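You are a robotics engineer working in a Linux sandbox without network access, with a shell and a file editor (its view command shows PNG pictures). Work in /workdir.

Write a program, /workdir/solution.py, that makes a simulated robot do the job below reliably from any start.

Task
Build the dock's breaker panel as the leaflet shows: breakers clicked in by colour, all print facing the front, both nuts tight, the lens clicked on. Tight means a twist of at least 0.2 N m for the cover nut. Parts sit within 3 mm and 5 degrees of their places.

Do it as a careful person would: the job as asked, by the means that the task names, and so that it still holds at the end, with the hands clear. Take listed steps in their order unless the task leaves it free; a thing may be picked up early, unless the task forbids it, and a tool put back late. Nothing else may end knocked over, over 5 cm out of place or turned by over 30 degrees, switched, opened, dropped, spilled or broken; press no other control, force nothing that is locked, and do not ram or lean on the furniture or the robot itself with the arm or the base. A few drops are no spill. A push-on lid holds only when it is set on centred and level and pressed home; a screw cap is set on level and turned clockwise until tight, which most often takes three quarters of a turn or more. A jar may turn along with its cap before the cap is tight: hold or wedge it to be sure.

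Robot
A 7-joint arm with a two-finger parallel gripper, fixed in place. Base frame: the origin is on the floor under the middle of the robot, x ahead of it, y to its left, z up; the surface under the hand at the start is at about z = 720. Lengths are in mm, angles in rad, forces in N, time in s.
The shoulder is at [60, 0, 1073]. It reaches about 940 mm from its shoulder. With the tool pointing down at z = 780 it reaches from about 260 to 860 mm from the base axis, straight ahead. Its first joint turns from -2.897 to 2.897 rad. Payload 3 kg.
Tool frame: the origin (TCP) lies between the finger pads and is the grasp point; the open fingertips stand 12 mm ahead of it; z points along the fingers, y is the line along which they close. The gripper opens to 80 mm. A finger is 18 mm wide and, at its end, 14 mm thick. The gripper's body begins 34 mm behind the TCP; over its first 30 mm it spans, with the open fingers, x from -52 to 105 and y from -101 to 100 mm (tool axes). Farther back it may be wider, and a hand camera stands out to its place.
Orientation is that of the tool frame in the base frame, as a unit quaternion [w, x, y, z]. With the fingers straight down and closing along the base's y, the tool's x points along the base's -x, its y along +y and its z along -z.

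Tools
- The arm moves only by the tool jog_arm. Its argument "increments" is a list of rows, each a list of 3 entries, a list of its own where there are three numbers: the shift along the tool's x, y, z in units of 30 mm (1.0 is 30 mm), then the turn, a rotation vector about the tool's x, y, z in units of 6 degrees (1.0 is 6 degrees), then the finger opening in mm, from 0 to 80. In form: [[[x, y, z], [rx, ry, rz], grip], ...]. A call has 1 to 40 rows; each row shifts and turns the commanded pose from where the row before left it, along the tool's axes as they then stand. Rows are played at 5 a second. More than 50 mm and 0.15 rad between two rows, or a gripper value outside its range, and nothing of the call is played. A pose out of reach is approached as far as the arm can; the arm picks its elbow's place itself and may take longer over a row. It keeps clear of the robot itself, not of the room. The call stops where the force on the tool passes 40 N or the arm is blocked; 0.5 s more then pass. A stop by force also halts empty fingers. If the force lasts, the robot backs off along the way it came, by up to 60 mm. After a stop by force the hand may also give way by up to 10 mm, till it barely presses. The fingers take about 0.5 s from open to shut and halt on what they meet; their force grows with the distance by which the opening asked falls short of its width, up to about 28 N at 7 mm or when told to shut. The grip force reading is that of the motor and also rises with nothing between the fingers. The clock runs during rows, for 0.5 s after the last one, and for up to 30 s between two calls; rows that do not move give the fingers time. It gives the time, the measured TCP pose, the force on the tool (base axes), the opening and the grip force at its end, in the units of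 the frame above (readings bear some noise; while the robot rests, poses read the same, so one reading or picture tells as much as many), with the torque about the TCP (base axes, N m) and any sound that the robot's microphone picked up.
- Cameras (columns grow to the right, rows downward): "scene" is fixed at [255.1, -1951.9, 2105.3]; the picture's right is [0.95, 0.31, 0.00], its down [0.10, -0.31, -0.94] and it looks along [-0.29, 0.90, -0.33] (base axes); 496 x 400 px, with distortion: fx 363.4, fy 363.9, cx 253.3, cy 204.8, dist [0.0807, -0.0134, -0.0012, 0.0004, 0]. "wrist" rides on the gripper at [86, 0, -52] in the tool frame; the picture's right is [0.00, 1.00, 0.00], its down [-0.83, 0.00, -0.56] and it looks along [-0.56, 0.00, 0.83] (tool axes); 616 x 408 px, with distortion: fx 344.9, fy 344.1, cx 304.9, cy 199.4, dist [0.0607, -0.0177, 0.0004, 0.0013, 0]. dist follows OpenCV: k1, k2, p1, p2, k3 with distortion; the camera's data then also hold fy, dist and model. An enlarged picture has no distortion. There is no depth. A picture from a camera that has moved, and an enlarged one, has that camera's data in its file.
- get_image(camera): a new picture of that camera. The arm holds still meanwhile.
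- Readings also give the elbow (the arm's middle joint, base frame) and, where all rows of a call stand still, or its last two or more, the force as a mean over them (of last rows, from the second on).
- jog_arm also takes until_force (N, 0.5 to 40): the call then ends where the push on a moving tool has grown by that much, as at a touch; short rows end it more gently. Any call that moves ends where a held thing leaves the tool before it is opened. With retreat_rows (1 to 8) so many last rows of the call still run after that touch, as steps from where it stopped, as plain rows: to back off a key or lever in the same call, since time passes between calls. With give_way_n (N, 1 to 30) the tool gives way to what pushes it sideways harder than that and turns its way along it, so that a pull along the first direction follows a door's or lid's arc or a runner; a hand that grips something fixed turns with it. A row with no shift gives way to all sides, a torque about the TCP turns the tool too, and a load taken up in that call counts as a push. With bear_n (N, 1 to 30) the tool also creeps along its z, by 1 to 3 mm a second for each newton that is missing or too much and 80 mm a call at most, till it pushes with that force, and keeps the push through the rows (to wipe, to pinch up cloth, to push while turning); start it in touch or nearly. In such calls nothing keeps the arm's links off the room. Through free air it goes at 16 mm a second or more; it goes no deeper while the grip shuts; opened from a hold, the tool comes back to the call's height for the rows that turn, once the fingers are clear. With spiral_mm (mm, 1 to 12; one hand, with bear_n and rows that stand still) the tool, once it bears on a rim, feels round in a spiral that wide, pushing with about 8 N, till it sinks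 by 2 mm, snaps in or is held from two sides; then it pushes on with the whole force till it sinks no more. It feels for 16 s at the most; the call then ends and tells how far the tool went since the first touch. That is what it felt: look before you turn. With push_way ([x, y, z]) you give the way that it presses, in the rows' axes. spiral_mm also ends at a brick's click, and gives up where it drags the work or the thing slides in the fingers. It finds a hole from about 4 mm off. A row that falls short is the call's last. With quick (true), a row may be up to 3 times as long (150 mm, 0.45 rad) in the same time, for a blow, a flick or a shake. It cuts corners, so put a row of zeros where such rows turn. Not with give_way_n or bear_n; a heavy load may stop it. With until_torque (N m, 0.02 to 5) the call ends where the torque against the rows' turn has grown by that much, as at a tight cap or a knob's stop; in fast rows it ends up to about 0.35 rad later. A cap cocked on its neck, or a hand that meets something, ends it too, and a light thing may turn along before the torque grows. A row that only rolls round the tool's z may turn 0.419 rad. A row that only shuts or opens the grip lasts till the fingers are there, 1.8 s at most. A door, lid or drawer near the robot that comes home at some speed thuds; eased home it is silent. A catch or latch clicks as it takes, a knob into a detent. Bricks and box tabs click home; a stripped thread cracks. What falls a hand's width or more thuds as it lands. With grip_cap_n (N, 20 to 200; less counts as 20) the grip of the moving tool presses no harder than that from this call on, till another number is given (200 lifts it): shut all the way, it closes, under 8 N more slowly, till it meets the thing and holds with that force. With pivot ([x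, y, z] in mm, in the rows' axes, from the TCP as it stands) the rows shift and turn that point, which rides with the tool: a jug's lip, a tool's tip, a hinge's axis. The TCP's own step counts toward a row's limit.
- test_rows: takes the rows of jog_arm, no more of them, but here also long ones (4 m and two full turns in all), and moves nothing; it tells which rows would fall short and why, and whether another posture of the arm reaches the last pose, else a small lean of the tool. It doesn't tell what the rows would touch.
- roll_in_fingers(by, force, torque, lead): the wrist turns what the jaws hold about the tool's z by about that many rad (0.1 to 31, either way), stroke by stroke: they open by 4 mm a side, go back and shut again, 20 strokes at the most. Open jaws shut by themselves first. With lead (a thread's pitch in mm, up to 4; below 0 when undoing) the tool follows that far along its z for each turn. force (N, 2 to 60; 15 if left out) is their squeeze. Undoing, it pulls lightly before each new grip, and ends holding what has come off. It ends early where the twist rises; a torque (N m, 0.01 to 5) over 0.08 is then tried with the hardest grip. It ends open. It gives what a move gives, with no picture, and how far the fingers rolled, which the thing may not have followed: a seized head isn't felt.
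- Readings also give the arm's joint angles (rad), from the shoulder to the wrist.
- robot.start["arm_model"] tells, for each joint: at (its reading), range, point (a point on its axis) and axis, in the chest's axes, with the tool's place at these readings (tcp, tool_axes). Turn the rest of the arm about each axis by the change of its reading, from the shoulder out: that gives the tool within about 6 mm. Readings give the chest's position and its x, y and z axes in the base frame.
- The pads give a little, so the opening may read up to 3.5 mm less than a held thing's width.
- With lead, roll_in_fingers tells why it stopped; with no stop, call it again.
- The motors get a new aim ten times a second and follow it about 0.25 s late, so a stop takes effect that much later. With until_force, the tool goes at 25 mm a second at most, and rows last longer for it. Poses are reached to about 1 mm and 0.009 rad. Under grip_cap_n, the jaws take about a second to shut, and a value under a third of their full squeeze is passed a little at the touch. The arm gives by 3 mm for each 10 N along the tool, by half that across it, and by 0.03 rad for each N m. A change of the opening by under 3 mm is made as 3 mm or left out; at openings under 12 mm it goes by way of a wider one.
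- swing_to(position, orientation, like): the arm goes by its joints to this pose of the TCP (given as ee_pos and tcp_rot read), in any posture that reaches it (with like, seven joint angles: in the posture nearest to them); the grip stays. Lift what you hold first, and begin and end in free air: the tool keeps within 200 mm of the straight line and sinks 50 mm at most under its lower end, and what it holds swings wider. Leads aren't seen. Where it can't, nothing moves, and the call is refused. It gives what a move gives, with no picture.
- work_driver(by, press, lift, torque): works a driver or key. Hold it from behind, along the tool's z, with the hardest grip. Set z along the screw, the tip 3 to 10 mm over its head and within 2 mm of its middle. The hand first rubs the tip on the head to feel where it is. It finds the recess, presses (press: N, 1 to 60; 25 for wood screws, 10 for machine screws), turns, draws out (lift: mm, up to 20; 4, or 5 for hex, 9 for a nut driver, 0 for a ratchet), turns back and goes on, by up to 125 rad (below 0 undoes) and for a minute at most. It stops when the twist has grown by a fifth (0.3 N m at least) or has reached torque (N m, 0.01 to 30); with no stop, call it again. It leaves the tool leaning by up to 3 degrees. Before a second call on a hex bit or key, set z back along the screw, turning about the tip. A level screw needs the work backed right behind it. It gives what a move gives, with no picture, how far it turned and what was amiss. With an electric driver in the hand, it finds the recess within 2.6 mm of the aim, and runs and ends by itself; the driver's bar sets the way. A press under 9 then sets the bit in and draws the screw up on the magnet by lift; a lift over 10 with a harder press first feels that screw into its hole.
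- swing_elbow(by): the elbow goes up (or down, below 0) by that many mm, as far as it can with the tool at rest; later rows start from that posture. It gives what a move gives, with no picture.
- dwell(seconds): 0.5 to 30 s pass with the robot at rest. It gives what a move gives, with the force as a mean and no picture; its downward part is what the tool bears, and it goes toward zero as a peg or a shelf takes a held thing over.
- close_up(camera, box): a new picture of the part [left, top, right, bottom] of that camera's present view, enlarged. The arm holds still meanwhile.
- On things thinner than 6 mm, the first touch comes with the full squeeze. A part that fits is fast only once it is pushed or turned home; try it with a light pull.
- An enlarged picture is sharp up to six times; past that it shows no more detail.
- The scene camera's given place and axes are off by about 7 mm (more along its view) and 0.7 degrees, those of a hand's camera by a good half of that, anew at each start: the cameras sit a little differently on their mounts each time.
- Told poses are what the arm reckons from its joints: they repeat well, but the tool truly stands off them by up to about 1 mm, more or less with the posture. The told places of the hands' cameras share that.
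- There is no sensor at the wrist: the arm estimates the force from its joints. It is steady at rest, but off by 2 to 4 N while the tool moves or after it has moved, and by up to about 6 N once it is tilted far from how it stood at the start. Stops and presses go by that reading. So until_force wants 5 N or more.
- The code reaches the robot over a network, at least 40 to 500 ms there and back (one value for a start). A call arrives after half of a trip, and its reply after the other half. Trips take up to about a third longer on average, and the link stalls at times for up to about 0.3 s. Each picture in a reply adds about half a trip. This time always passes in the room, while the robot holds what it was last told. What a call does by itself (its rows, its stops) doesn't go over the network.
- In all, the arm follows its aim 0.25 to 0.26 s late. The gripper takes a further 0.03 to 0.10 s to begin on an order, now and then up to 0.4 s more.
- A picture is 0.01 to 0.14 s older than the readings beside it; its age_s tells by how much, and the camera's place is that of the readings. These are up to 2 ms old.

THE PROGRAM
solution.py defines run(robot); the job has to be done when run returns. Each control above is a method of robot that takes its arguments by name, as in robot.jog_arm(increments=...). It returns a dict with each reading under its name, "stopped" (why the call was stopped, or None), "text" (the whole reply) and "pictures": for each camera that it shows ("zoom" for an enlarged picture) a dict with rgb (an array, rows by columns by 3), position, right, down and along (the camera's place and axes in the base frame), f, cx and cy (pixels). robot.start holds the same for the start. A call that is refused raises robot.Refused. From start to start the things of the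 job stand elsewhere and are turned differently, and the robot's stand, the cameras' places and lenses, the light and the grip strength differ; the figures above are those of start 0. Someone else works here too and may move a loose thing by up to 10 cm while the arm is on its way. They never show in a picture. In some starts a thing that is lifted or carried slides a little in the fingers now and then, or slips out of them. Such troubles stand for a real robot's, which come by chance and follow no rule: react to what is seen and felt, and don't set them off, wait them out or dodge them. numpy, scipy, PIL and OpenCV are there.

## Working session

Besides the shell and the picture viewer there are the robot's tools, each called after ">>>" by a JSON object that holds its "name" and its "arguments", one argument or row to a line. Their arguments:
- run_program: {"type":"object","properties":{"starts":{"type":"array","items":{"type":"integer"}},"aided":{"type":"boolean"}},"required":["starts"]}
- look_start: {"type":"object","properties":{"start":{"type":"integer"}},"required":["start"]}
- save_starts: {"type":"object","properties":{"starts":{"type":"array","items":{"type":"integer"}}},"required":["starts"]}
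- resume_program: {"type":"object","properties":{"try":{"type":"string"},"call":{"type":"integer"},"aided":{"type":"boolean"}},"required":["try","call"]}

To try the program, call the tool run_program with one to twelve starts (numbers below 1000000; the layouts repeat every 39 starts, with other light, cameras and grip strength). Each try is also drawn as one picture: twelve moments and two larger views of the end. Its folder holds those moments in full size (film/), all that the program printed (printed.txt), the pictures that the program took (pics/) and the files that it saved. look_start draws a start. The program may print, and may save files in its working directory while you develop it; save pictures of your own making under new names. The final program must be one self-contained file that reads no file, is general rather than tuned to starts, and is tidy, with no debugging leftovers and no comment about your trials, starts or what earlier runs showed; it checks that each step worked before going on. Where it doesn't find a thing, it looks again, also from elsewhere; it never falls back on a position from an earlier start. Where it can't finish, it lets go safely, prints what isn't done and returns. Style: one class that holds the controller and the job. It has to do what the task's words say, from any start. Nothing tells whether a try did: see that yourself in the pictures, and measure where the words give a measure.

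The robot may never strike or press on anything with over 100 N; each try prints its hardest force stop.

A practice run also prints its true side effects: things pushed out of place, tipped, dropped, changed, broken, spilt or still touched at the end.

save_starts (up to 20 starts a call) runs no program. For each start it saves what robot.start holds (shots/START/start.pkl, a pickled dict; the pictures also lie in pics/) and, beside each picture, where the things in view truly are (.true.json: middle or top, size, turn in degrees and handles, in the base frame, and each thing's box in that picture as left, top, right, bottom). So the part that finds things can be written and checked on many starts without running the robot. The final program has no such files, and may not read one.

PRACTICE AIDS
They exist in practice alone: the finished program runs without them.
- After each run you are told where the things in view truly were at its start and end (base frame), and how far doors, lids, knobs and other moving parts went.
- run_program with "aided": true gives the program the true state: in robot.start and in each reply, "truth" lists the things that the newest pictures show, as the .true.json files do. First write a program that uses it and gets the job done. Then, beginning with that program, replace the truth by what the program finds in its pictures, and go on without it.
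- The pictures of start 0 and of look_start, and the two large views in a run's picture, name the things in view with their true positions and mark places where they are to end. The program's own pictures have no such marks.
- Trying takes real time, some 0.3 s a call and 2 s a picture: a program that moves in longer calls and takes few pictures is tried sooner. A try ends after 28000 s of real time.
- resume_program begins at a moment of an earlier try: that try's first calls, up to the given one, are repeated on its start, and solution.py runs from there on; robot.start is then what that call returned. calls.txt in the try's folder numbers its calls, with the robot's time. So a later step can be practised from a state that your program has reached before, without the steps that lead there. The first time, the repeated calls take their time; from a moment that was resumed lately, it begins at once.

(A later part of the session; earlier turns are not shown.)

```bash
cd /workdir/dev; cat src/a_geometry.py src/b_parts.py
```

```text
"""Builds the dock's breaker panel.

Every part is a known shape. The hand camera is calibrated on the case, the
shapes are fitted to its pictures, and each part is carried to its place by
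the grasp that a height map of the table and the arm's reach allow.
Lengths are in mm and angles in degrees; a pose is a 4 x 4 matrix.
"""
import itertools
from collections import defaultdict, namedtuple
from contextlib import suppress

import cv2
import numpy as np
from scipy.spatial.transform import Rotation


# ------------------------------------------------------------------ poses

def turn(axis, degrees):
    """A pose that only turns, about the axis 'x', 'y' or 'z'."""
    return pose(axes=Rotation.from_euler(axis, degrees, degrees=True).as_matrix())


def shift(x=0.0, y=0.0, z=0.0):
    """A pose that only shifts."""
    return pose((x, y, z))


def pose(position=(0, 0, 0), axes=np.eye(3)):
    """A pose, or a stack of them, from positions and turning matrices."""
    result = np.tile(np.eye(4), (*np.broadcast_shapes(np.shape(position)[:-1], axes.shape[:-2]), 1, 1))
    result[..., :3, :3], result[..., :3, 3] = axes, position
    return result


def nudge(step):
    """The pose of a small step: a shift and a rotation vector in rad."""
    return pose(step[..., :3], Rotation.from_rotvec(step[..., 3:]).as_matrix())


def inverse(frame):
    return np.linalg.inv(frame)


def carry(frames, points):
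    """Points given in a frame, or in each of a stack of frames, in its parent."""
    return points @ np.swapaxes(frames[..., :3, :3], -1, -2) + frames[..., None, :3, 3]


def unit(vectors):
    return vectors / (np.linalg.norm(vectors, axis=-1, keepdims=True) + 1e-12)


def wrap(degrees, middle=0.0):
    return (degrees - middle + 180) % 360 - 180 + middle


def yaw_of(frame):
    return np.degrees(np.arctan2(frame[1, 0], frame[0, 0]))


def tilt_of(frames):
    """The angle between a pose's z and the vertical, up or down."""
    return np.degrees(np.arccos(np.minimum(np.abs(frames[..., 2, 2]), 1)))


def distances(frames, other):
    """How far poses are from another one, seen from above."""
    return np.linalg.norm(frames[..., :2, 3] - other[:2, 3], axis=-1)


def gap_between(first, second):
    """The distance and the angle between two poses."""
    cosine = (np.trace(first[:3, :3].T @ second[:3, :3]) - 1) / 2
    return (np.linalg.norm(first[:3, 3] - second[:3, 3]),
            np.degrees(np.arccos(np.clip(cosine, -1, 1))))


UP = np.array([0.0, 0.0, 1.0])
FINGERS_DOWN = turn('y', 180)
CAMERA = shift(86, 0, -52) @ turn('y', -34.2) @ turn('z', 90)


# ----------------------------------------------------------------- shapes

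Solid = namedtuple('Solid', 'low high paint planes')
Shape = namedtuple('Shape', 'solids edges tangents flanks spots normals paints corners')


def solid(outline, bottom, top, paint, top_outline=None):
    """A convex body between two level outlines."""
    top_outline = outline if top_outline is None else top_outline
    low = np.c_[outline, np.full(len(outline), bottom)]
    high = np.c_[top_outline, np.full(len(outline), top)]
    sides = unit(np.cross(np.roll(low, -1, 0) - low, high - low))
    planes = np.r_[np.c_[sides, (sides * low).sum(1)], [[0, 0, 1, top], [0, 0, -1, -bottom]]]
    return Solid(low, high, paint, planes)


def oblong(width, depth, at=(0, 0)):
    return np.array([[-1, -1], [1, -1], [1, 1], [-1, 1]]) / 2 * (width, depth) + at


def block(width, depth, bottom, top, paint, at=(0, 0)):
    return solid(oblong(width, depth, at), bottom, top, paint)


def drum(radius, bottom, top, paint, at=(0, 0), top_radius=None, sides=12):
    angles = (np.arange(sides) + 0.5) * 2 * np.pi / sides
    circle = np.c_[np.cos(angles), np.sin(angles)]
    return solid(circle * radius + at, bottom, top, paint, circle * (top_radius or radius) + at)


def walls(width, depth, thickness, bottom, top, paint, at=(0, 0)):
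    """Four walls round a hollow of the given size."""
    return [part for side in (-0.5, 0.5) for part in (
        block(thickness, depth, bottom, top, paint, (at[0] + side * (width + thickness), at[1])),
        block(width + 2 * thickness, thickness, bottom, top, paint,
              (at[0], at[1] + side * (depth + thickness))))]


def paint_inside(solids, points):
    """The paint of the solid that holds each point; '' in the air."""
    found = np.full(len(points), '', dtype='U8')
    for body in solids:
        found[(points @ body.planes[:, :3].T < body.planes[:, 3]).all(1)] = body.paint
    return found


def edge_points(body, solids, spacing):
    """Points on those edges of a solid that show, with tangents and flanks.

    The flanks are the normals of the two faces at an edge of a round side,
    which shows only as an outline; they are zero at a sharp edge.
    """
    count, normals = len(body.low), body.planes[:, :3]
    for k in range(count):
        after, before = (k + 1) % count, (k - 1) % count
        lines = [(body.high[k], body.high[after], normals[-2], False)]
        if body.high[k, 2] - body.low[k, 2] > 1.5:
            lines += [(body.low[k], body.low[after], normals[-1], False),
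                      (body.low[k], body.high[k], normals[before], count > 4)]
        for start, end, other, rounded in lines:
            steps = max(1, round(np.linalg.norm(end - start) / spacing))
            points = start + np.outer((np.arange(steps) + 0.5) / steps, end - start)
            first, second = (paint_inside(solids, points + 0.02 * side * (normals[k] - other))
                             for side in (1, -1))
            outer = paint_inside(solids, points + 0.02 * (normals[k] + other))
            flush = (outer == '') & ((first == body.paint) ^ (second == body.paint))
            buried = (outer != '') & (first != '') & (second != '')
            for point in points[~buried & (rounded | ~flush)]:
                yield point, unit(end - start), np.array([normals[k], other]) * rounded


def surface_points(body, solids, spacing):
    """Points on the open faces of a solid, with their normals and paint."""
    count = len(body.low)
    faces = [(body.low[k], body.low[(k + 1) % count], body.high[k], body.high[(k + 1) % count])
             for k in range(count)]
    faces += [ring[[0, count // 4, 3 * count // 4, count // 2]] for ring in (body.high, body.low)]
    for (a, b, c, d), normal in zip(faces, body.planes[:, :3]):
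        steps = [round(np.linalg.norm(end - a) / spacing + 0.2) for end in (b, c)]
        s, t = (grid.reshape(-1, 1) for grid in np.meshgrid(
            *[(np.arange(n) + 0.5) / max(n, 1) for n in steps]))
        points = (a + s * (b - a)) * (1 - t) + (c + s * (d - c)) * t
        for point in points[paint_inside(solids, points + 0.02 * normal) == '']:
            yield point, normal, body.paint


def shape(solids, spacing=2.0):
    edges = [item for body in solids for item in edge_points(body, solids, spacing)]
    spots = [item for body in solids for item in surface_points(body, solids, 1.6 * spacing)]
    corners = np.concatenate([np.r_[body.low, body.high] for body in solids])
    return Shape(solids, *map(np.array, zip(*edges)), *map(np.array, zip(*spots)), corners)


def joined(form, other, offset):
    """A shape with another one added to it at an offset."""
    solids = [Solid(body.low + offset, body.high + offset, body.paint,
                    body.planes + np.outer(body.planes[:, :3] @ offset, (0, 0, 0, 1)))
              for body in other.solids]
    moved = other._replace(edges=other.edges + offset, spots=other.spots + offset,
                           corners=other.corners + offset)
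    return Shape(form.solids + solids, *map(np.concatenate, zip(form[1:], moved[1:])))


def middle_of(form, frame):
    return carry(frame, (form.corners.min(0) + form.corners.max(0))[None] / 2)[0]


def resting(form, rest):
    """The pose of a shape that lies so on the level z = 0, with its middle over the origin."""
    return shift(*-middle_of(form, rest)[:2], -carry(rest, form.corners)[:, 2].min()) @ rest


def hidden(solids, points, eye):
    """Which points the solids hide from the eye."""
    rays, result = unit(eye - points), np.zeros(len(points), bool)
    for body in solids:
        if body.high[0, 2] - body.low[0, 2] > 0.5:
            slope = rays @ body.planes[:, :3].T + 1e-9
            reach = (body.planes[:, 3] - 0.02 - points @ body.planes[:, :3].T) / slope
            enters = np.where(slope < 0, reach, 0).max(1)
            result |= enters < np.where(slope > 0, reach, np.inf).min(1)
    return result


# ------------------------------------------------------ the panel's parts
# The case's frame lies on the board under its middle: x to the right, y to
# the back. A part's frame lies under the middle of its foot, likewise.

TABLE_Z, BOARD_Z, LEAFLET_Y, BATTEN = 720.0, 729.0, 188.0, 10.0
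PITCH, FLOOR, POCKET, RIM = 25.4, 4.4, 12.0, 36.0
SLOTS = {'dark': -2.5 * PITCH, 'white': -PITCH, 'red': 0.0,
         'yellow': PITCH, 'blue': 2 * PITCH, 'green': 3 * PITCH}
STUDS = [(-103, -56), (103, 56)]
LAMP = (-95, 52)


def labels(y, depth, level):
    return [block(23.4 + PITCH * (paint == 'dark'), depth, level, level + 0.1, paint, (x, y))
            for paint, x in SLOTS.items()]


def board_solids():
    """The board with its label and the cover's battens, in the frame that the case has at first."""
    return [block(800, 284, -9, 0, 'wood', (10, 30)), block(130, 14, 0, 0.1, 'white', (10, -101)),
            *(block(8, 120, 0, BATTEN, 'wood', (x, 60)) for x in (210, 350))]


def case_solids():
    solids = [block(250, 160, 0, FLOOR, 'grey'), *walls(244, 154, 3, FLOOR, RIM, 'grey'),
              *labels(-35, 12, FLOOR)]
    for paint, x in SLOTS.items():
        solids += walls(21.6 + PITCH * (paint == 'dark'), 49.2, 1.9, FLOOR, 11.6, 'dark', (x, 0))
        solids.append(block(12, 24, FLOOR, FLOOR + 0.1, 'copper', (x, 0)))
    for length, y, paint in ((101.2, 55, 'white'), (71.2, -55, 'green')):
        solids += walls(length, 13.2, 3, FLOOR, 16, paint, (0, y))
        solids.append(block(length, 13.2, FLOOR, POCKET, paint, (0, y)))
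    return solids + [drum(3, FLOOR, 52, 'grey', at) for at in STUDS]


def cover_solids():
    return [*(block(250, 61.6, 0, 3, 'grey', (0, y)) for y in (-49.2, 49.2)),
            *(block(35.2, 36.8, 0, 3, 'grey', (x, 0)) for x in (-107.4, 107.4)),
            *(drum(3.6, 3, 3.1, 'dark', at) for at in STUDS), *labels(27, 10, 3),
            block(100, 24, 3, 3.1, 'yellow', (0, 56)), block(49, 11.6, 3, 26, 'dark', (0, -46)),
            drum(7.6, 3, 12, 'white', LAMP)]


def breaker_solids(paint):
    """A chamfered foot, a body and a nose, whose rounded edges show as a slight taper."""
    extra = PITCH * (paint == 'dark')
    if paint == 'white':
        top = block(9, 8, 41, 42.2, 'green', (0, 4))
    else:
        top = block(13.6 + extra, 9.5, 41, 48.8, 'grey' if extra else 'dark', (0, 4))
    return [solid(oblong(17.4 + extra, 45), 0, 1.6, 'dark', oblong(20.2 + extra, 47.8)),
            block(20.4 + extra, 48, 1.6, 7.7, 'dark'), block(23.7 + extra, 53.6, 7.7, 15.6, 'dark'),
            solid(oblong(23.6 + extra, 53.6), 15.6, 30.1, paint, oblong(23 + extra, 53.2)),
            solid(oblong(22.2 + extra, 33.3), 30.1, 41, paint, oblong(21.6 + extra, 33)),
            top, *(drum(3.1, 30.1, 30.2, 'brass', (x, 22)) for x in {-extra / 2, extra / 2})]


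def bar_solids(length, screws, paint):
    places = np.linspace(8 - length / 2, length / 2 - 8, screws)
    return [block(length, 12, 0, 16, paint), *(drum(3.3, 16, 17.4, 'steel', (x, 0)) for x in places),
            *(block(3.4, 12.2, 6.3, 9.7, 'dark', (x, 0)) for x in places)]


def nut_solids():
    return [drum(6, 0, 5, 'brass'), drum(13, 5, 16, 'brass'), drum(3.3, 16, 16.1, 'dark')]


def lens_solids():
    return [drum(12, 0, 13, 'orange', sides=24), drum(12, 13, 17, 'orange', top_radius=8, sides=24)]


def finger_solids(opening):
    """The two fingers in the tool's frame, each a pad and a slanted shank."""
    solids = []
    for side in (-1, 1):
        pad = block(18, 14.5, -6, 12, 'dark', (0, side * (opening / 2 + 7.25)))
        root = block(21, 15, -34, -22, 'white', (0, side * (opening / 2 + 19)))
        solids += [pad, root, solid(root.low[:, :2], -22, -6, 'white', pad.low[:, :2])]
    return solids


def hand_solids():
    """The gripper's body, its camera and the wrist, in the tool's frame."""
    return [solid(oblong(62, 204), -50, -34, 'white', oblong(40, 202)), block(62, 204, -100, -50, 'white'),
            block(24, 80, -85, -45, 'white', (-41, 0)), block(76, 32, -85, -66, 'white', (68, 0)),
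            solid(oblong(32, 32, (90, 0)), -66, -49, 'white', oblong(4, 32, (94, 0))),
            drum(48, -220, -100, 'white')]


BOARD = shape(board_solids(), 4)

# Grasps give the tool's pose in a part's frame as it picks the part and as it then holds it,
# which differ where the shutting pads swivel the part; the opening before and after; and
# whether the part can be put in its seat so.
Grasps = namedtuple('Grasps', 'picks holds openings widths costs seating')


def pinches(axes, width, centres, cost=0.0, seating=False, swivel=0):
    """Grasps that close along the y of some axes, with the fingertips a little past a centre."""
    angles = range(-35, 36, 5) if seating or swivel else range(0, 360, 5)
    ways = np.array([axes @ FINGERS_DOWN @ turn('y', angle) @ turn('z', flip)
                     for angle in angles for flip in (0, 180)])
    opening = min(width + 11 + 0.6 * abs(swivel), 80)
    return [(shift(*centre) @ swivelled @ way, shift(*centre) @ way, opening, width,
             cost + 0.15 * back + 0.2 * rank, seating)
            for swivelled in [turn('z', swivel)] for rank, centre in enumerate(centres)
            for back in ((3, 5, 7) if seating else (3, 6, 9, 12)) for way in ways @ shift(z=-back)]


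ALONG_X, ALONG_Y, ALONG_Z = turn('z', 90), np.eye(4), turn('x', 90)


def breaker_grasps(width):
    return (pinches(ALONG_Y, 33.4, [(0, 0, 39.5)], seating=True)
            + pinches(ALONG_Y, 53.6, [(x, 0, z) for x in (0, -5, 5) for z in (19, 24)])
            + pinches(ALONG_X, width, [(0, 0, 22), (0, -14, 19), (0, 14, 19)], 1)
            + pinches(ALONG_Z, 41, [(0, -14, 20.5)], 2)
            + pinches(ALONG_Z, 30.1, [(0, -29, 15), (0, 29, 15)], 4))


def bar_grasps(length):
    along = [(x * length, 0, 8) for x in (0, -0.4, 0.4)]
    grasps = (pinches(ALONG_Y, 12, [(0, 0, 17)], seating=True)
              + pinches(ALONG_Y, 12, along, 1) + pinches(ALONG_Z, 16, along, 1))
    for swivel in (-40, -20, 20, 40):
        grasps += pinches(ALONG_Y, 12, [(0, 0, 9)], abs(swivel) / 10, swivel=swivel)
    if length < 75:
        grasps += pinches(ALONG_X, length, [(0, 0, 15)], 2, seating=True)
        grasps += pinches(ALONG_X, length, [(0, 0, 8)], 1)
    return grasps


def round_grasps(width):
    return [grasp for yaw in range(0, 180, 30)
            for grasp in pinches(turn('z', yaw), width, [(0, 0, 13)], seating=True)
            + pinches(turn('z', yaw), width, [(0, 0, 9)], 1)]


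# A part has a shape; the paint and the place of its most telling patch; the turn about its z
# that leaves it as it was; the ways it can rest, each with the number of quarter turns that it
# takes to stand it up (3 for a slanted rest, in which it is never set down); its grasps; its seat in the case; and the heights over the seat at which
# it meets what guides it, and at which it stops when it has gone in; and what then fixes it.
Part = namedtuple('Part', 'shape paint patch period rests grasps seat entry stop fixing')
UPRIGHT, ON_SIDE, ON_END, UPSIDE_DOWN = np.eye(4), turn('y', 90), turn('x', 90), turn('x', 180)


def make_part(solids, paint, patch, period, rests, grasps, seat, entry, stop, fixing=None):
    spacing = 4 if np.ptp(solids[0].low) > 150 else 2
    return Part(shape(solids, spacing), paint, patch, period, [(UPRIGHT, 0), *rests],
                Grasps(*map(np.array, zip(*grasps))) if grasps else None, shift(*seat), entry, stop, fixing)


def make_parts():
    """The case and its parts, in the leaflet's order."""
    parts = {'case': make_part(case_solids(), 'green', (0, -55, 12), 360, [], [], (0, 0, 0), 0, 0)}
    for paint, x in SLOTS.items():
        name = {'dark': 'main breaker', 'white': 'surge module'}.get(paint, paint + ' breaker')
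        rests = [(ON_SIDE, 1), (ON_END, 1), (UPSIDE_DOWN, 2), (turn('x', 154), 3), (turn('x', -134), 3)]
        parts[name] = make_part(breaker_solids(paint), paint, (0, 0, 28), 360, rests,
                                breaker_grasps(23.7 + PITCH * (paint == 'dark')), (x, 0, FLOOR), 7.2, 3, 'click')
    for name, length, screws, paint, y, rests in (
            ('ground bar', 70, 5, 'brass', -55, [(ON_END, 1), (UPSIDE_DOWN, 2)]),
            ('neutral bar', 100, 7, 'steel', 55, [(ON_SIDE, 1), (ON_END, 2), (UPSIDE_DOWN, 2)])):
        parts[name] = make_part(bar_solids(length, screws, paint), paint, (0, 0, 10), 180, rests,
                                bar_grasps(length), (0, y, POCKET), 4, 0)
    parts['cover'] = make_part(cover_solids(), 'yellow', (0, 56, 3), 360, [],
                               pinches(ALONG_Y, 11.6, [(0, -46, 15)], seating=True), (0, 0, RIM), 17, 0.5)
    rests = [(ON_END, 1), (UPSIDE_DOWN, 2)]
    for name, stud in zip(('front nut', 'back nut'), STUDS):
        parts[name] = make_part(nut_solids(), 'brass', (0, 0, 12), 30, rests, round_grasps(25),
                                (*stud, RIM + 3), 14, 6.5, 'thread')
    parts['lens'] = make_part(lens_solids(), 'orange', (0, 0, 10), 30, rests, round_grasps(23.5),
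                              (*LAMP, RIM + 3), 10, 1.0, 'click')
    return parts


def with_part(case, part):
    """The case with a part in its seat; a coloured breaker becomes its telling patch."""
    case = case._replace(shape=joined(case.shape, part.shape, part.seat[:3, 3]))
    if part.paint in ('red', 'blue'):
        return case._replace(paint=part.paint, patch=part.seat[:3, 3] + part.patch)
    return case


def alike(part):
    """The turns that leave a part as it was."""
    return np.array([turn('z', yaw) for yaw in range(0, 360, part.period)])


def nearest_twin(part, frame, other):
    """Of the poses in which a part looks the same, the one that is turned least from another.

    Front and back tell only on a part that stands.
    """
    twins = [*frame @ alike(part)] + [frame @ turn('z', 180)] * int(frame[2, 2] < 0.7)
    return min(twins, key=lambda twin: gap_between(twin, other)[1])


def seats_of(part, case):
    return case @ part.seat @ alike(part)[::3 if part.period < 90 else 1]


def turns_to_stand(part, frame):
    twins = frame @ np.r_[alike(part), [turn('z', 180)]]
    return min(2, max(part.rests, key=lambda item: (twins[:, 2, :3] @ item[0][2, :3]).max())[1])
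```

```bash
cd /workdir/dev; cat src/c_vision.py
```

```text
# ----------------------------------------------------------------- vision

# Paints as log(red / green), log(blue / green) and log(brightness): middle and spread.
PAINTS = {
    'red': ((1.05, -0.15, 4.8), (0.30, 0.22, 0.7)),
    'yellow': ((0.15, -1.25, 5.1), (0.14, 0.40, 0.7)),
    'blue': ((-0.55, 0.65, 4.8), (0.28, 0.25, 0.7)),
    'green': ((-0.62, -0.45, 4.7), (0.22, 0.18, 0.7)),
    'orange': ((0.60, -1.10, 5.3), (0.18, 0.45, 0.6)),
    'copper': ((0.46, -0.38, 5.1), (0.20, 0.18, 0.6)),
    'brass': ((0.22, -0.72, 5.1), (0.15, 0.24, 0.6)),
    'steel': ((0.07, -0.05, 5.0), (0.08, 0.11, 0.5)),
    'white': ((0.03, -0.04, 5.3), (0.07, 0.08, 0.3)),
    'grey': ((0.00, 0.00, 4.9), (0.06, 0.08, 0.45)),
    'dark': ((0.02, 0.00, 3.6), (0.13, 0.14, 0.5)),
    'wood': ((0.18, -0.29, 5.0), (0.07, 0.09, 0.5)),
    'table': ((-0.14, -0.07, 4.7), (0.06, 0.07, 0.5)),
}
PAINT_INDEX = {paint: k for k, paint in enumerate(PAINTS)}

View = namedtuple('View', 'told focal centre colours image clear paints grain')
Sighting = namedtuple('Sighting', 'view points planes weights')
Aspect = namedtuple('Aspect', 'side spots layers edges tangents')
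TRIES = 200000
SIDES = unit(np.array([way for way in np.ndindex(5, 5, 5) if {0, 4} & set(way)]) - 2.0)


def make_view(picture, distance, cast):
    """Prepares a picture of things at about that distance, taken with that colour cast.

    clear marks the pixels that count, paints tells how much each
    pixel looks like each paint, and grain gives the way that edges run.
    """
    axes = np.array([picture[name] for name in ('right', 'down', 'along')]).T
    rgb = np.asarray(picture['rgb'], np.float32)[..., :3]
    image = cv2.GaussianBlur(16 * np.sqrt(rgb + 4), (0, 0), 0.8)
    logs = np.log(cv2.GaussianBlur(rgb, (0, 0), 0.8) + 10)
    colours = np.dstack([logs[..., 0] - logs[..., 1], logs[..., 2] - logs[..., 1], logs.max(2)])
    likeness = np.dstack([
        np.exp(-0.5 * np.square((colours - np.float32(np.add(middle, cast))) / np.float32(spread)).sum(2))
        for middle, spread in PAINTS.values()])
    paints = likeness / (likeness + likeness[..., -2:].sum(2, keepdims=True) + 0.06)
    dy, dx = np.gradient(image, axis=(0, 1))
    grain = np.dstack([(dy * dy - dx * dx).sum(2), -2 * (dx * dy).sum(2)])
    grain /= (dx * dx + dy * dy).sum(2, keepdims=True) + 25
    blur = max(1.0, 1.2 * picture['f'] / distance)
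    return View(pose(picture['position'], Rotation.from_matrix(axes).as_matrix()), float(picture['f']),
                np.float32([picture['cx'], picture['cy']]), colours, image,
                np.pad(np.ones(np.subtract(rgb.shape[:2], 4), np.uint8), 2), paints,
                cv2.GaussianBlur(grain, (0, 0), blur) * max(1.0, 0.7 * blur))


def mask_out(view, corners, margin):
    """Marks a convex body, given in the camera's frame, as hiding what lies behind it."""
    around = margin * np.array([[1, 0, 0], [-1, 0, 0], [0, 1, 0], [0, -1, 0]])
    outline = pixels(view, (corners[:, None] + around).reshape(-1, 3))
    cv2.fillConvexPoly(view.clear, cv2.convexHull(np.int32(np.clip(outline, -9000, 9000))), 0)


def pixels(view, points):
    """Where points, given in the camera's frame, show in the picture."""
    return points[..., :2] * (view.focal / np.maximum(points[..., 2:], 1)) + view.centre


def lookup(image, places, *layer):
    rows = np.clip(places[..., 1] + 0.5, 0, image.shape[0] - 1).astype(np.intp)
    columns = np.clip(places[..., 0] + 0.5, 0, image.shape[1] - 1).astype(np.intp)
    return image[(rows, columns, *layer)]


def nearest_edges(view, places, normals, reach):
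    """The offset along each normal to a clear edge nearby, and how clear it is (0 to 1)."""
    offsets = np.arange(-int(reach) - 3, int(reach) + 4)
    line = places[:, None] + offsets[:, None] * normals[:, None]
    across = (normals[:, ::-1] * (1, -1))[:, None]
    profile = sum(cv2.remap(view.image, np.float32(line + side * across), None, cv2.INTER_LINEAR,
                            borderMode=cv2.BORDER_REPLICATE) for side in (-1.5, 0, 1.5)) / 3
    slope = np.linalg.norm(profile[:, 2:] - profile[:, :-2], axis=2) / 2
    before, here, after, offsets = slope[:, :-2], slope[:, 1:-1], slope[:, 2:], offsets[2:-2]
    clarity = np.where((here >= before) & (here > after) & (here > 1.5), here / (here + 4), 0)
    best = np.arange(len(places)), (clarity * np.exp(-(offsets / reach) ** 2)).argmax(1)
    bend = np.minimum((before - 2 * here + after)[best], -1e-3)
    return offsets[best[1]] + np.clip((before - after)[best] / (2 * bend), -1, 1), clarity[best]


def in_sight(view, mount, form, frame, points, others):
    """Which points of a shape neither it, nor the fingers, nor other things hide."""
    camera = view.told @ mount
    seen = lookup(view.clear, pixels(view, carry(inverse(camera) @ frame, points))) > 0
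    for other, place in [(form, frame), *others]:
        local = inverse(place)
        seen[seen] = ~hidden(other.solids, carry(local @ frame, points[seen]), (local @ camera)[:3, 3])
    return seen


def edges_in_sight(view, mount, form, frame, others):
    eye = (inverse(frame) @ view.told @ mount)[:3, 3]
    facing = np.einsum('nfk,nk->nf', form.flanks, eye - form.edges)
    return (facing.prod(1) <= 0) & in_sight(view, mount, form, frame, form.edges, others)


def sight(view, mount, form, frame, shown, reach):
    """Matches a shape's edges to the picture's: each point should lie in a plane through the eye."""
    local = inverse(view.told @ mount) @ frame
    points = form.edges[shown]
    if not len(points):
        return Sighting(view, points, points, np.zeros(0))
    seen = carry(local, points)
    places = pixels(view, seen)
    along = unit(pixels(view, carry(local, points + 0.1 * form.tangents[shown])) - places)
    normals = along[:, ::-1] * (1, -1)
    reach = max(1.5, reach * view.focal / np.median(seen[:, 2]))
    offsets, clarity = nearest_edges(view, places, normals, reach)
    rays = (places + offsets[:, None] * normals - view.centre) / view.focal
    return Sighting(view, points, unit(np.c_[normals, -(normals * rays).sum(1)]), clarity)


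def misses(sighting, mount, frame):
    return (carry(inverse(sighting.view.told @ mount) @ frame, sighting.points) * sighting.planes).sum(1)


def adjust(sightings, mount, frame, axes, play, moved, scale):
    """One robust least-squares step of a thing's pose and of the camera's mount.

    The thing shifts along and turns about the given axes; play holds how far
    each of the twelve values may be off (mm and degrees), moved their steps so far.
    """
    stiffness = (np.maximum(play, 1e-4) * np.tile(np.repeat([1, np.pi / 180], 3), 2)) ** -2.0
    matrix, pull = np.diag(stiffness), stiffness * moved
    for sighting in sightings:
        camera, planes = sighting.view.told @ mount, sighting.planes
        miss = misses(sighting, mount, frame)
        turned = planes @ (inverse(axes) @ camera)[:3, :3].T
        slopes = np.c_[turned, np.cross(carry(inverse(axes) @ frame, sighting.points), turned), -planes,
                       -np.cross(carry(inverse(camera) @ frame, sighting.points), planes)]
        weights = sighting.weights / (1 + (miss / scale) ** 2) * 1000 / max(len(miss), 100)
        matrix += slopes.T @ (slopes * weights[:, None])
        pull += slopes.T @ (miss * weights)
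    step = -np.linalg.solve(matrix, pull)
    return mount @ nudge(step[6:]), axes @ nudge(step[:6]) @ inverse(axes) @ frame, moved + step


def fit(views, mount, form, frame, play, reaches, others=(), axes=None):
    """Draws a shape onto the edges in the pictures, looking for them ever nearer."""
    if axes is None:
        axes = pose(carry(frame, form.corners).mean(0))
    play, moved = np.r_[play, np.zeros(12 - len(play))], np.zeros(12)
    for k, reach in enumerate(reaches):
        if k in (0, len(reaches) - 2):
            shown = [edges_in_sight(view, mount, form, frame, others) for view in views]
        sightings = [sight(view, mount, form, frame, mask, reach) for view, mask in zip(views, shown)]
        for _ in range(2):
            mount, frame, moved = adjust(sightings, mount, frame, axes, play, moved, reach / 4)
    return frame, mount


def runs_along(view, places, along):
    """How well the picture's edges at some places run along some unit vectors, from -1 to 1."""
    grain, x, y = lookup(view.grain, places), along[..., 0], along[..., 1]
    return grain[..., 0] * (x * x - y * y) + grain[..., 1] * 2 * x * y


def edge_matches(view, mount, form, frame, others):
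    """For each edge point in sight: the axis that it runs along, its weight, and how well it is matched."""
    local, shown = inverse(view.told @ mount) @ frame, edges_in_sight(view, mount, form, frame, others)
    points, tangents = form.edges[shown], form.tangents[shown]
    sighting, places = sight(view, mount, form, frame, shown, 1), pixels(view, carry(local, points))
    along = unit(pixels(view, carry(local, points + 0.1 * tangents)) - places)
    slack = max(0.5, 0.8 * local[2, 3] / view.focal)
    match = (np.minimum(1.5 * sighting.weights, 1) * np.exp(-(misses(sighting, mount, frame) / slack) ** 2)
             * np.clip(runs_along(view, places, along) + 0.6, 0, 1))
    end_on = (tangents * unit(inverse(local)[:3, 3] - points)).sum(1)
    return np.abs(tangents).argmax(1), 1 - end_on ** 2, match


def paint_matches(view, mount, form, frame, others):
    """For each spot in sight: its paint, its weight, and how well it is matched."""
    local = inverse(view.told @ mount) @ frame
    shown = (unit(inverse(local)[:3, 3] - form.spots) * form.normals).sum(1) > 0.25
    shown[shown] = in_sight(view, mount, form, frame, form.spots[shown], others)
    layers = np.array([PAINT_INDEX[paint] for paint in form.paints[shown]], int)
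    return (layers, 0.2 + np.maximum(form.normals[shown] @ frame[2, :3], 0),
            lookup(view.paints, pixels(view, carry(local, form.spots[shown])), layers))


def agreement(views, mount, form, frame, others=()):
    """How well the pictures bear out a shape's edges and paints at a pose, from 0 to 1.

    Both are averaged in groups, so that small features tell beside large ones.
    """
    score = 1.0
    for matches, power in ((edge_matches, 1), (paint_matches, 0.5)):
        groups, weights, values = map(np.concatenate, zip(
            *(matches(view, mount, form, frame, others) for view in views)))
        if len(groups) < 25 * power:
            return 0.0
        sizes = np.bincount(groups, weights)
        means = (np.bincount(groups, weights * values) + 0.1 * sizes + 0.2) / (1.1 * sizes + 1)
        score *= np.exp(power * np.average(np.log(means), weights=np.sqrt(sizes)))
    return score


def without(view, mount, things):
    """A view in which the pixels of known things don't count."""
    view = view._replace(clear=view.clear.copy())
    for form, frame in things:
        mask_out(view, carry(inverse(view.told @ mount) @ frame, form.corners), 0)
    return view


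def unexplained(view, mount, board, things):
    """A view in which the paints and edges of known things, and all behind the board, count less."""
    camera, (rows, columns) = inverse(board) @ view.told @ mount, np.indices(view.clear.shape)
    rays = np.dstack([(np.dstack([columns, rows]) - view.centre) / view.focal, np.ones_like(rows)])
    unknown = np.uint8(rays @ camera[:3, :3].T @ (0, camera[2, 3], LEAFLET_Y - camera[1, 3]) < 0)
    paints, things = view.paints * unknown[..., None], [(BOARD, board), *things]
    for k, (form, frame) in enumerate(things):
        local, others = inverse(view.told @ mount) @ frame, things[:k] + things[k + 1:]
        shown = in_sight(view, mount, form, frame, form.spots, others)
        for paint in set(form.paints):
            known = np.zeros_like(unknown)
            for place in np.int32(pixels(view, carry(local, form.spots[shown & (form.paints == paint)]))):
                cv2.circle(known, place.tolist(), int(4.5 * view.focal / max(local[2, 3], 100)), 1, -1)
            for similar in {paint, 'steel'} if paint in ('white', 'grey') else {paint}:
                paints[known > 0, PAINT_INDEX[similar]] *= 0.5
        strokes = form.edges[:, None] + form.tangents[:, None] * [[-2], [2]]
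        shown = edges_in_sight(view, mount, form, frame, others)
        cv2.polylines(unknown, np.int32(pixels(view, carry(local, strokes[shown]))), False, 0, 5)
    return view._replace(paints=paints, grain=view.grain * unknown[..., None])


def evenly(mask, count):
    indices = np.flatnonzero(mask)
    return np.random.default_rng(0).permutation(indices)[:count]


def aspect(form, side):
    """Some of the spots and edge points of a shape that show from a side."""
    shown = (form.normals @ side > 0.3) & ~hidden(form.solids, form.spots, 1e4 * side)
    spots = np.concatenate([evenly(shown & (form.paints == paint), 2 + int(np.sqrt(count)))
                            for paint, count in zip(*np.unique(form.paints[shown], return_counts=True))])
    edges = evenly((np.abs(form.tangents @ side) < 0.8) & ((form.flanks @ side).prod(1) <= 0)
                   & ~hidden(form.solids, form.edges, 1e4 * side), 60)
    return Aspect(side, np.float32(form.spots[spots]), [PAINT_INDEX[paint] for paint in form.paints[spots]],
                  np.float32(form.edges[edges]), np.float32(form.tangents[edges]))


def rough_scores(views, mount, aspects, frames):
    """A quick score of many poses, from the paints and edges of the aspect that faces each view."""
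    sums = np.zeros((4, len(frames)))
    for view in views:
        local, size = np.float32(inverse(view.told @ mount) @ frames), np.array(view.clear.shape[::-1])
        near = (np.abs(pixels(view, local[:, :3, 3]) / size - 0.5) < 0.6).all(1)
        facing = (local[:, None, :3, 3] @ local[:, :3, :3])[:, 0] @ np.array([one.side for one in aspects]).T
        facing = np.where(near, facing.argmin(1), -1)
        for k, one in enumerate(aspects):
            some = np.flatnonzero(facing == k)
            places = pixels(view, carry(local[some], one.spots))
            clear = lookup(view.clear, places)
            sums[:2, some] += (clear * lookup(view.paints, places, one.layers)).mean(1), clear.mean(1)
            places = pixels(view, carry(local[some], one.edges))
            along = unit(pixels(view, carry(local[some], one.edges + one.tangents)) - places)
            clear = lookup(view.clear, places)
            sums[2:, some] += (clear * runs_along(view, places, along)).mean(1), clear.mean(1)
    return sums[0] / (sums[1] + 0.2) * (0.25 + sums[2] / (sums[3] + 0.2))


def likeness_at(views, mount, paint, points):
    """How much the views make it seem that a paint is at each point."""
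    sums = np.zeros((2, len(points)))
    for view in views:
        places = pixels(view, carry(inverse(view.told @ mount), points))
        likeness = cv2.blur(np.ascontiguousarray(view.paints[..., PAINT_INDEX[paint]]), (5, 5))
        sums += lookup(view.clear, places) * np.array([lookup(likeness, places), np.ones(len(points))])
    return sums[0] / (sums[1] + 0.2)


def swarm(part, frames, rate, level):
    """Lets a swarm of poses drift toward better rates. Gives the best few that differ.

    The poses are those of the part's patch. A level swarm only shifts and turns in the plane.
    """
    random, origin = np.random.default_rng(0), shift(*-np.array(part.patch))
    radius = np.linalg.norm(part.shape.corners - part.patch, axis=1).mean()
    play = np.r_[0.7, 0.7, 0.7 * (not level), np.array([not level, not level, 1]) / radius]
    size, quota = (250, 20) if level else (1500, 6)
    for spread in (3, 2, 1.2, 0.7, 0) if level else (4, 3, 2.5, 2, 1.5, 1, 0.7, 0):
        frames = frames[np.argsort(-rate(frames @ origin))[:20 * size]]
        kinds = np.int32(np.c_[frames[:, :3, 3] / 25, frames[:, :3, 0], frames[:, :3, 2]].round())
        counters = defaultdict(itertools.count)
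        frames = frames[[next(counters[kind.tobytes()]) < quota for kind in kinds]][:size]
        if spread:
            moved = np.repeat(frames, 20, 0)
            steps = nudge(random.normal(size=(len(moved), 6)) * play * spread)
            frames = np.r_[frames, pose(moved[:, :3, 3] + steps[:, :3, 3], (steps @ moved)[:, :3, :3])]
    found = []
    for frame in frames @ origin:
        gaps = [gap_between(frame, nearest_twin(part, other, frame)) for other in found]
        if len(found) < 10 and all(far > 8 or turned > 20 for far, turned in gaps) \
                and sum(far < 60 for far, _ in gaps) < (3 if level else 10):
            found.append(frame)
    return found


def rests_on(views, mount, part, ground, rest):
    """A few likely poses of a part that rests in the given way on one of the ground points."""
    lying, aspects = resting(part.shape, rest) @ shift(*part.patch), [aspect(part.shape, rest[2, :3])]
    points = ground + lying[2, 3] * UP
    likeness = likeness_at(views, mount, part.paint, points)
    points = points[evenly(likeness > max(0.12, 0.4 * likeness.max(initial=0)), 500)]
    if not len(points):
        return []
    step = min(15.0, 800 / np.ptp(part.shape.corners[:, :2], axis=0).max())
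    yaws = np.array([turn('z', yaw) @ rest for yaw in np.arange(0, part.period if rest is UPRIGHT else 360, step)])
    frames = pose(points[:, None], yaws[:, :3, :3]).reshape(-1, 4, 4)
    return swarm(part, frames, lambda frames: rough_scores(views, mount, aspects, frames), level=True)


def tumbles_over(views, mount, part, ground, chart, hint):
    """A few likely poses of a part that lies anyhow over the ground points, most likely near the hint."""
    random, aspects = np.random.default_rng(0), [aspect(part.shape, side) for side in SIDES]
    points = np.concatenate([ground + height * UP for height in range(4, 75, 5)])
    points = points[points[:, 2] < height_at(chart, points, WIDE) + 35]
    odds = likeness_at(views, mount, part.paint, points) ** 4 + 1e-9
    turns = Rotation.random(TRIES, random_state=0).as_matrix()
    turns = turns[turns[:, 2, 2] > (-1 if len(part.rests) > 1 else 0.9)]
    frames = pose(random.choice(points, TRIES, p=odds / odds.sum()), random.choice(turns, TRIES))
    if hint is not None:
        odds *= np.exp(-np.linalg.norm((points - (hint @ shift(*part.patch))[:3, 3])[:, :2], axis=1) / 10)
        turns = Rotation.from_rotvec(random.normal(0, 0.35, (TRIES, 3))).as_matrix() @ hint[:3, :3]
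        frames = np.r_[frames, pose(random.choice(points, TRIES, p=odds / odds.sum()), turns)]
    found = swarm(part, frames, lambda frames: rough_scores(views, mount, aspects, frames)
                  * bearable(chart, part.shape, frames), level=False)
    middle = shift(*middle_of(part.shape, UPRIGHT))
    return [frame @ middle @ turn('x', roll) @ inverse(middle) for frame in found for roll in (0, 90, 180, 270)]


def bearable(chart, form, frames):
    """How well poses agree with the map, from 0 to 1: things neither sink into others nor float."""
    some = evenly(form.normals[:, 2] > -0.5, 60)
    points = carry(np.float32(frames), np.float32(form.spots[some] - 3 * form.normals[some]))
    sunk = (points[..., 2] < height_at(chart, points)).mean(-1)
    afloat = (points[..., 2] - height_at(chart, points, ROOMY)).min(-1)
    return np.exp(-3 * np.maximum(sunk - 0.05, 0) - np.maximum(afloat - 8, 0) / 15)


# How far a fit may shift (mm) and turn (degrees) a thing, and how well a find must score.
LEVEL, LEANING = (9, 9, 0.3, 0.2, 0.2, 20), (9, 9, 6, 12, 12, 20)
GONE, FAINT, FOUND, SURE, PLAIN = 0.18, 0.25, 0.32, 0.45, 0.55


def best_of(finds):
    return max(finds, key=lambda find: find[0], default=(0.0, None))


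def settle(views, mount, part, frame, others, chart):
    """Fits a resting part, level or leaning and either way round. Gives its score and pose.

    A lean is readily believed only where the map shows something to lean on.
    """
    form = part.shape
    level, _ = fit(views, mount, form, frame, LEVEL, (4, 3, 2, 1.2, 0.8), others)
    leaning, _ = fit(views, mount, form, level, LEANING, (4, 3, 3, 2, 2, 1.2, 0.8), others)
    uneven = chart and np.ptp(height_at(chart, carry(level, form.spots), ROOMY)) > 1
    _, frame = best_of([(agreement(views, mount, form, level, others), level),
                        ((0.9 if uneven else 0.7) * agreement(views, mount, form, leaning, others), leaning)])
    twins = [fit(views, mount, form, frame @ turn('z', flip), LEVEL, (1.2, 0.8), others)[0]
             for flip in (0, 180)[:1 + (part.period == 360)]]
    return best_of((agreement(views, mount, form, twin, others), twin) for twin in twins)


def locate(views, mount, part, ground, others=(), chart=None, hint=None, anyhow=False):
    """The best score and pose of a part that rests on the ground points, or lies anyhow over them."""
    def weighed(frame):
        score, frame = settle(views, mount, part, frame, others, chart)
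        return score * (bearable(chart, part.shape, frame) if chart else 1), frame

    def merit(find):
        return find[0] * 0.87 ** turns_to_stand(part, find[1])

    def best_few(frames, play):
        frames = [fit(views, mount, part.shape, frame, play, (4, 2.5, 1.5), others)[0] for frame in frames]
        frames.sort(key=lambda frame: -agreement(views, mount, part.shape, frame, others)
                    * (bearable(chart, part.shape, frame) if chart else 1))
        return [weighed(frame) for frame in frames[:2]]

    finds = [] if hint is None else [weighed(hint)]
    if best_of(finds)[0] > PLAIN:
        return finds[0]
    if anyhow:
        unknown = [unexplained(view, mount, chart.frame, others) for view in views]
        return best_of(finds + best_few(tumbles_over(unknown, mount, part, ground, chart, hint), LEANING))
    unknown = [without(view, mount, others) for view in views]
    for rest, _ in part.rests:
        finds += best_few(rests_on(unknown, mount, part, ground, rest), LEVEL)
        if max(map(merit, finds), default=0) > (PLAIN if rest is UPRIGHT else SURE):
            break
    return max(finds, key=merit, default=(0.0, None))


def locate_held(view, mount, part, tool, held, others):
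    """The score and the pose in the tool's frame of a part that may have slid in the fingers.

    A swivel between the pads hardly shows, so it counts only where it fits much better.
    """
    finds, pads = [], tool @ shift(z=4)
    slides = [shift(x, 0, z) @ turn('y', angle) for z in (0, 5, 10) for x in (0, -6, 6)
              for angle in (0, -12, 12)]
    for slide, swivel in [(slides[0], 0.1)] + [(slide, 2) for slide in slides]:
        play = (2, 1, 2, 0.2, swivel, 0.3 if part.period > 90 else 0.1)
        frame, _ = fit([view], mount, part.shape, pads @ slide @ inverse(pads) @ tool @ held, play,
                       (3, 2, 1.2, 0.8, 0.5), others, pads)
        finds.append((agreement([view], mount, part.shape, frame, others), inverse(tool) @ frame))
        if len(finds) == 2 and best_of(finds)[0] > SURE:
            break
    return finds[0] if finds[0][0] > 0.8 * best_of(finds)[0] else best_of(finds)


def calibrate(views, form, frames):
    """The camera's mount and a thing's pose, from the poses that it seems to have in each view."""
    mount, frame, moved = np.eye(4), frames[0], np.zeros(12)
    sightings = [sight(view, mount, form, own, edges_in_sight(view, mount, form, own, ()), 1)
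                 for view, own in zip(views, frames)]
    play = np.array([30, 30, 8, 1, 1, 10, 8, 8, 8, 1, 1, 1])
    for scale in (20, 10, 3, 1, 0.5):
        mount, frame, moved = adjust(sightings, mount, frame, pose(frame[:3, 3]), play, moved, scale)
    level = shift(*frame[:2, 3], BOARD_Z) @ turn('z', yaw_of(frame))
    return fit(views, mount, form, level, (9, 9, 0.3, 0.05, 0.05, 5, 8, 8, 8, 1, 1, 1),
               (2, 1.5, 1, 0.8, 0.6))


def grid(frame, left, right, front, back, spacing):
    """Points over a rectangle in a frame's level plane."""
    x, y = np.meshgrid(np.arange(left, right, spacing), np.arange(front, back, spacing))
    return carry(frame, np.c_[x.ravel(), y.ravel(), np.zeros(x.size)])


def colour_cast(views, mount, form, frame):
    """The tint that the light and the camera give to the grey of a shape."""
    grey, tints = form.spots[(form.paints == 'grey') & (form.normals[:, 2] > 0.9)], []
    for view in views:
        shown = grey[in_sight(view, mount, form, frame, grey, ())]
        tints += list(lookup(view.colours, pixels(view, carry(inverse(view.told @ mount) @ frame, shown))))
    return np.median(tints, 0) * (1, 1, 0)
```

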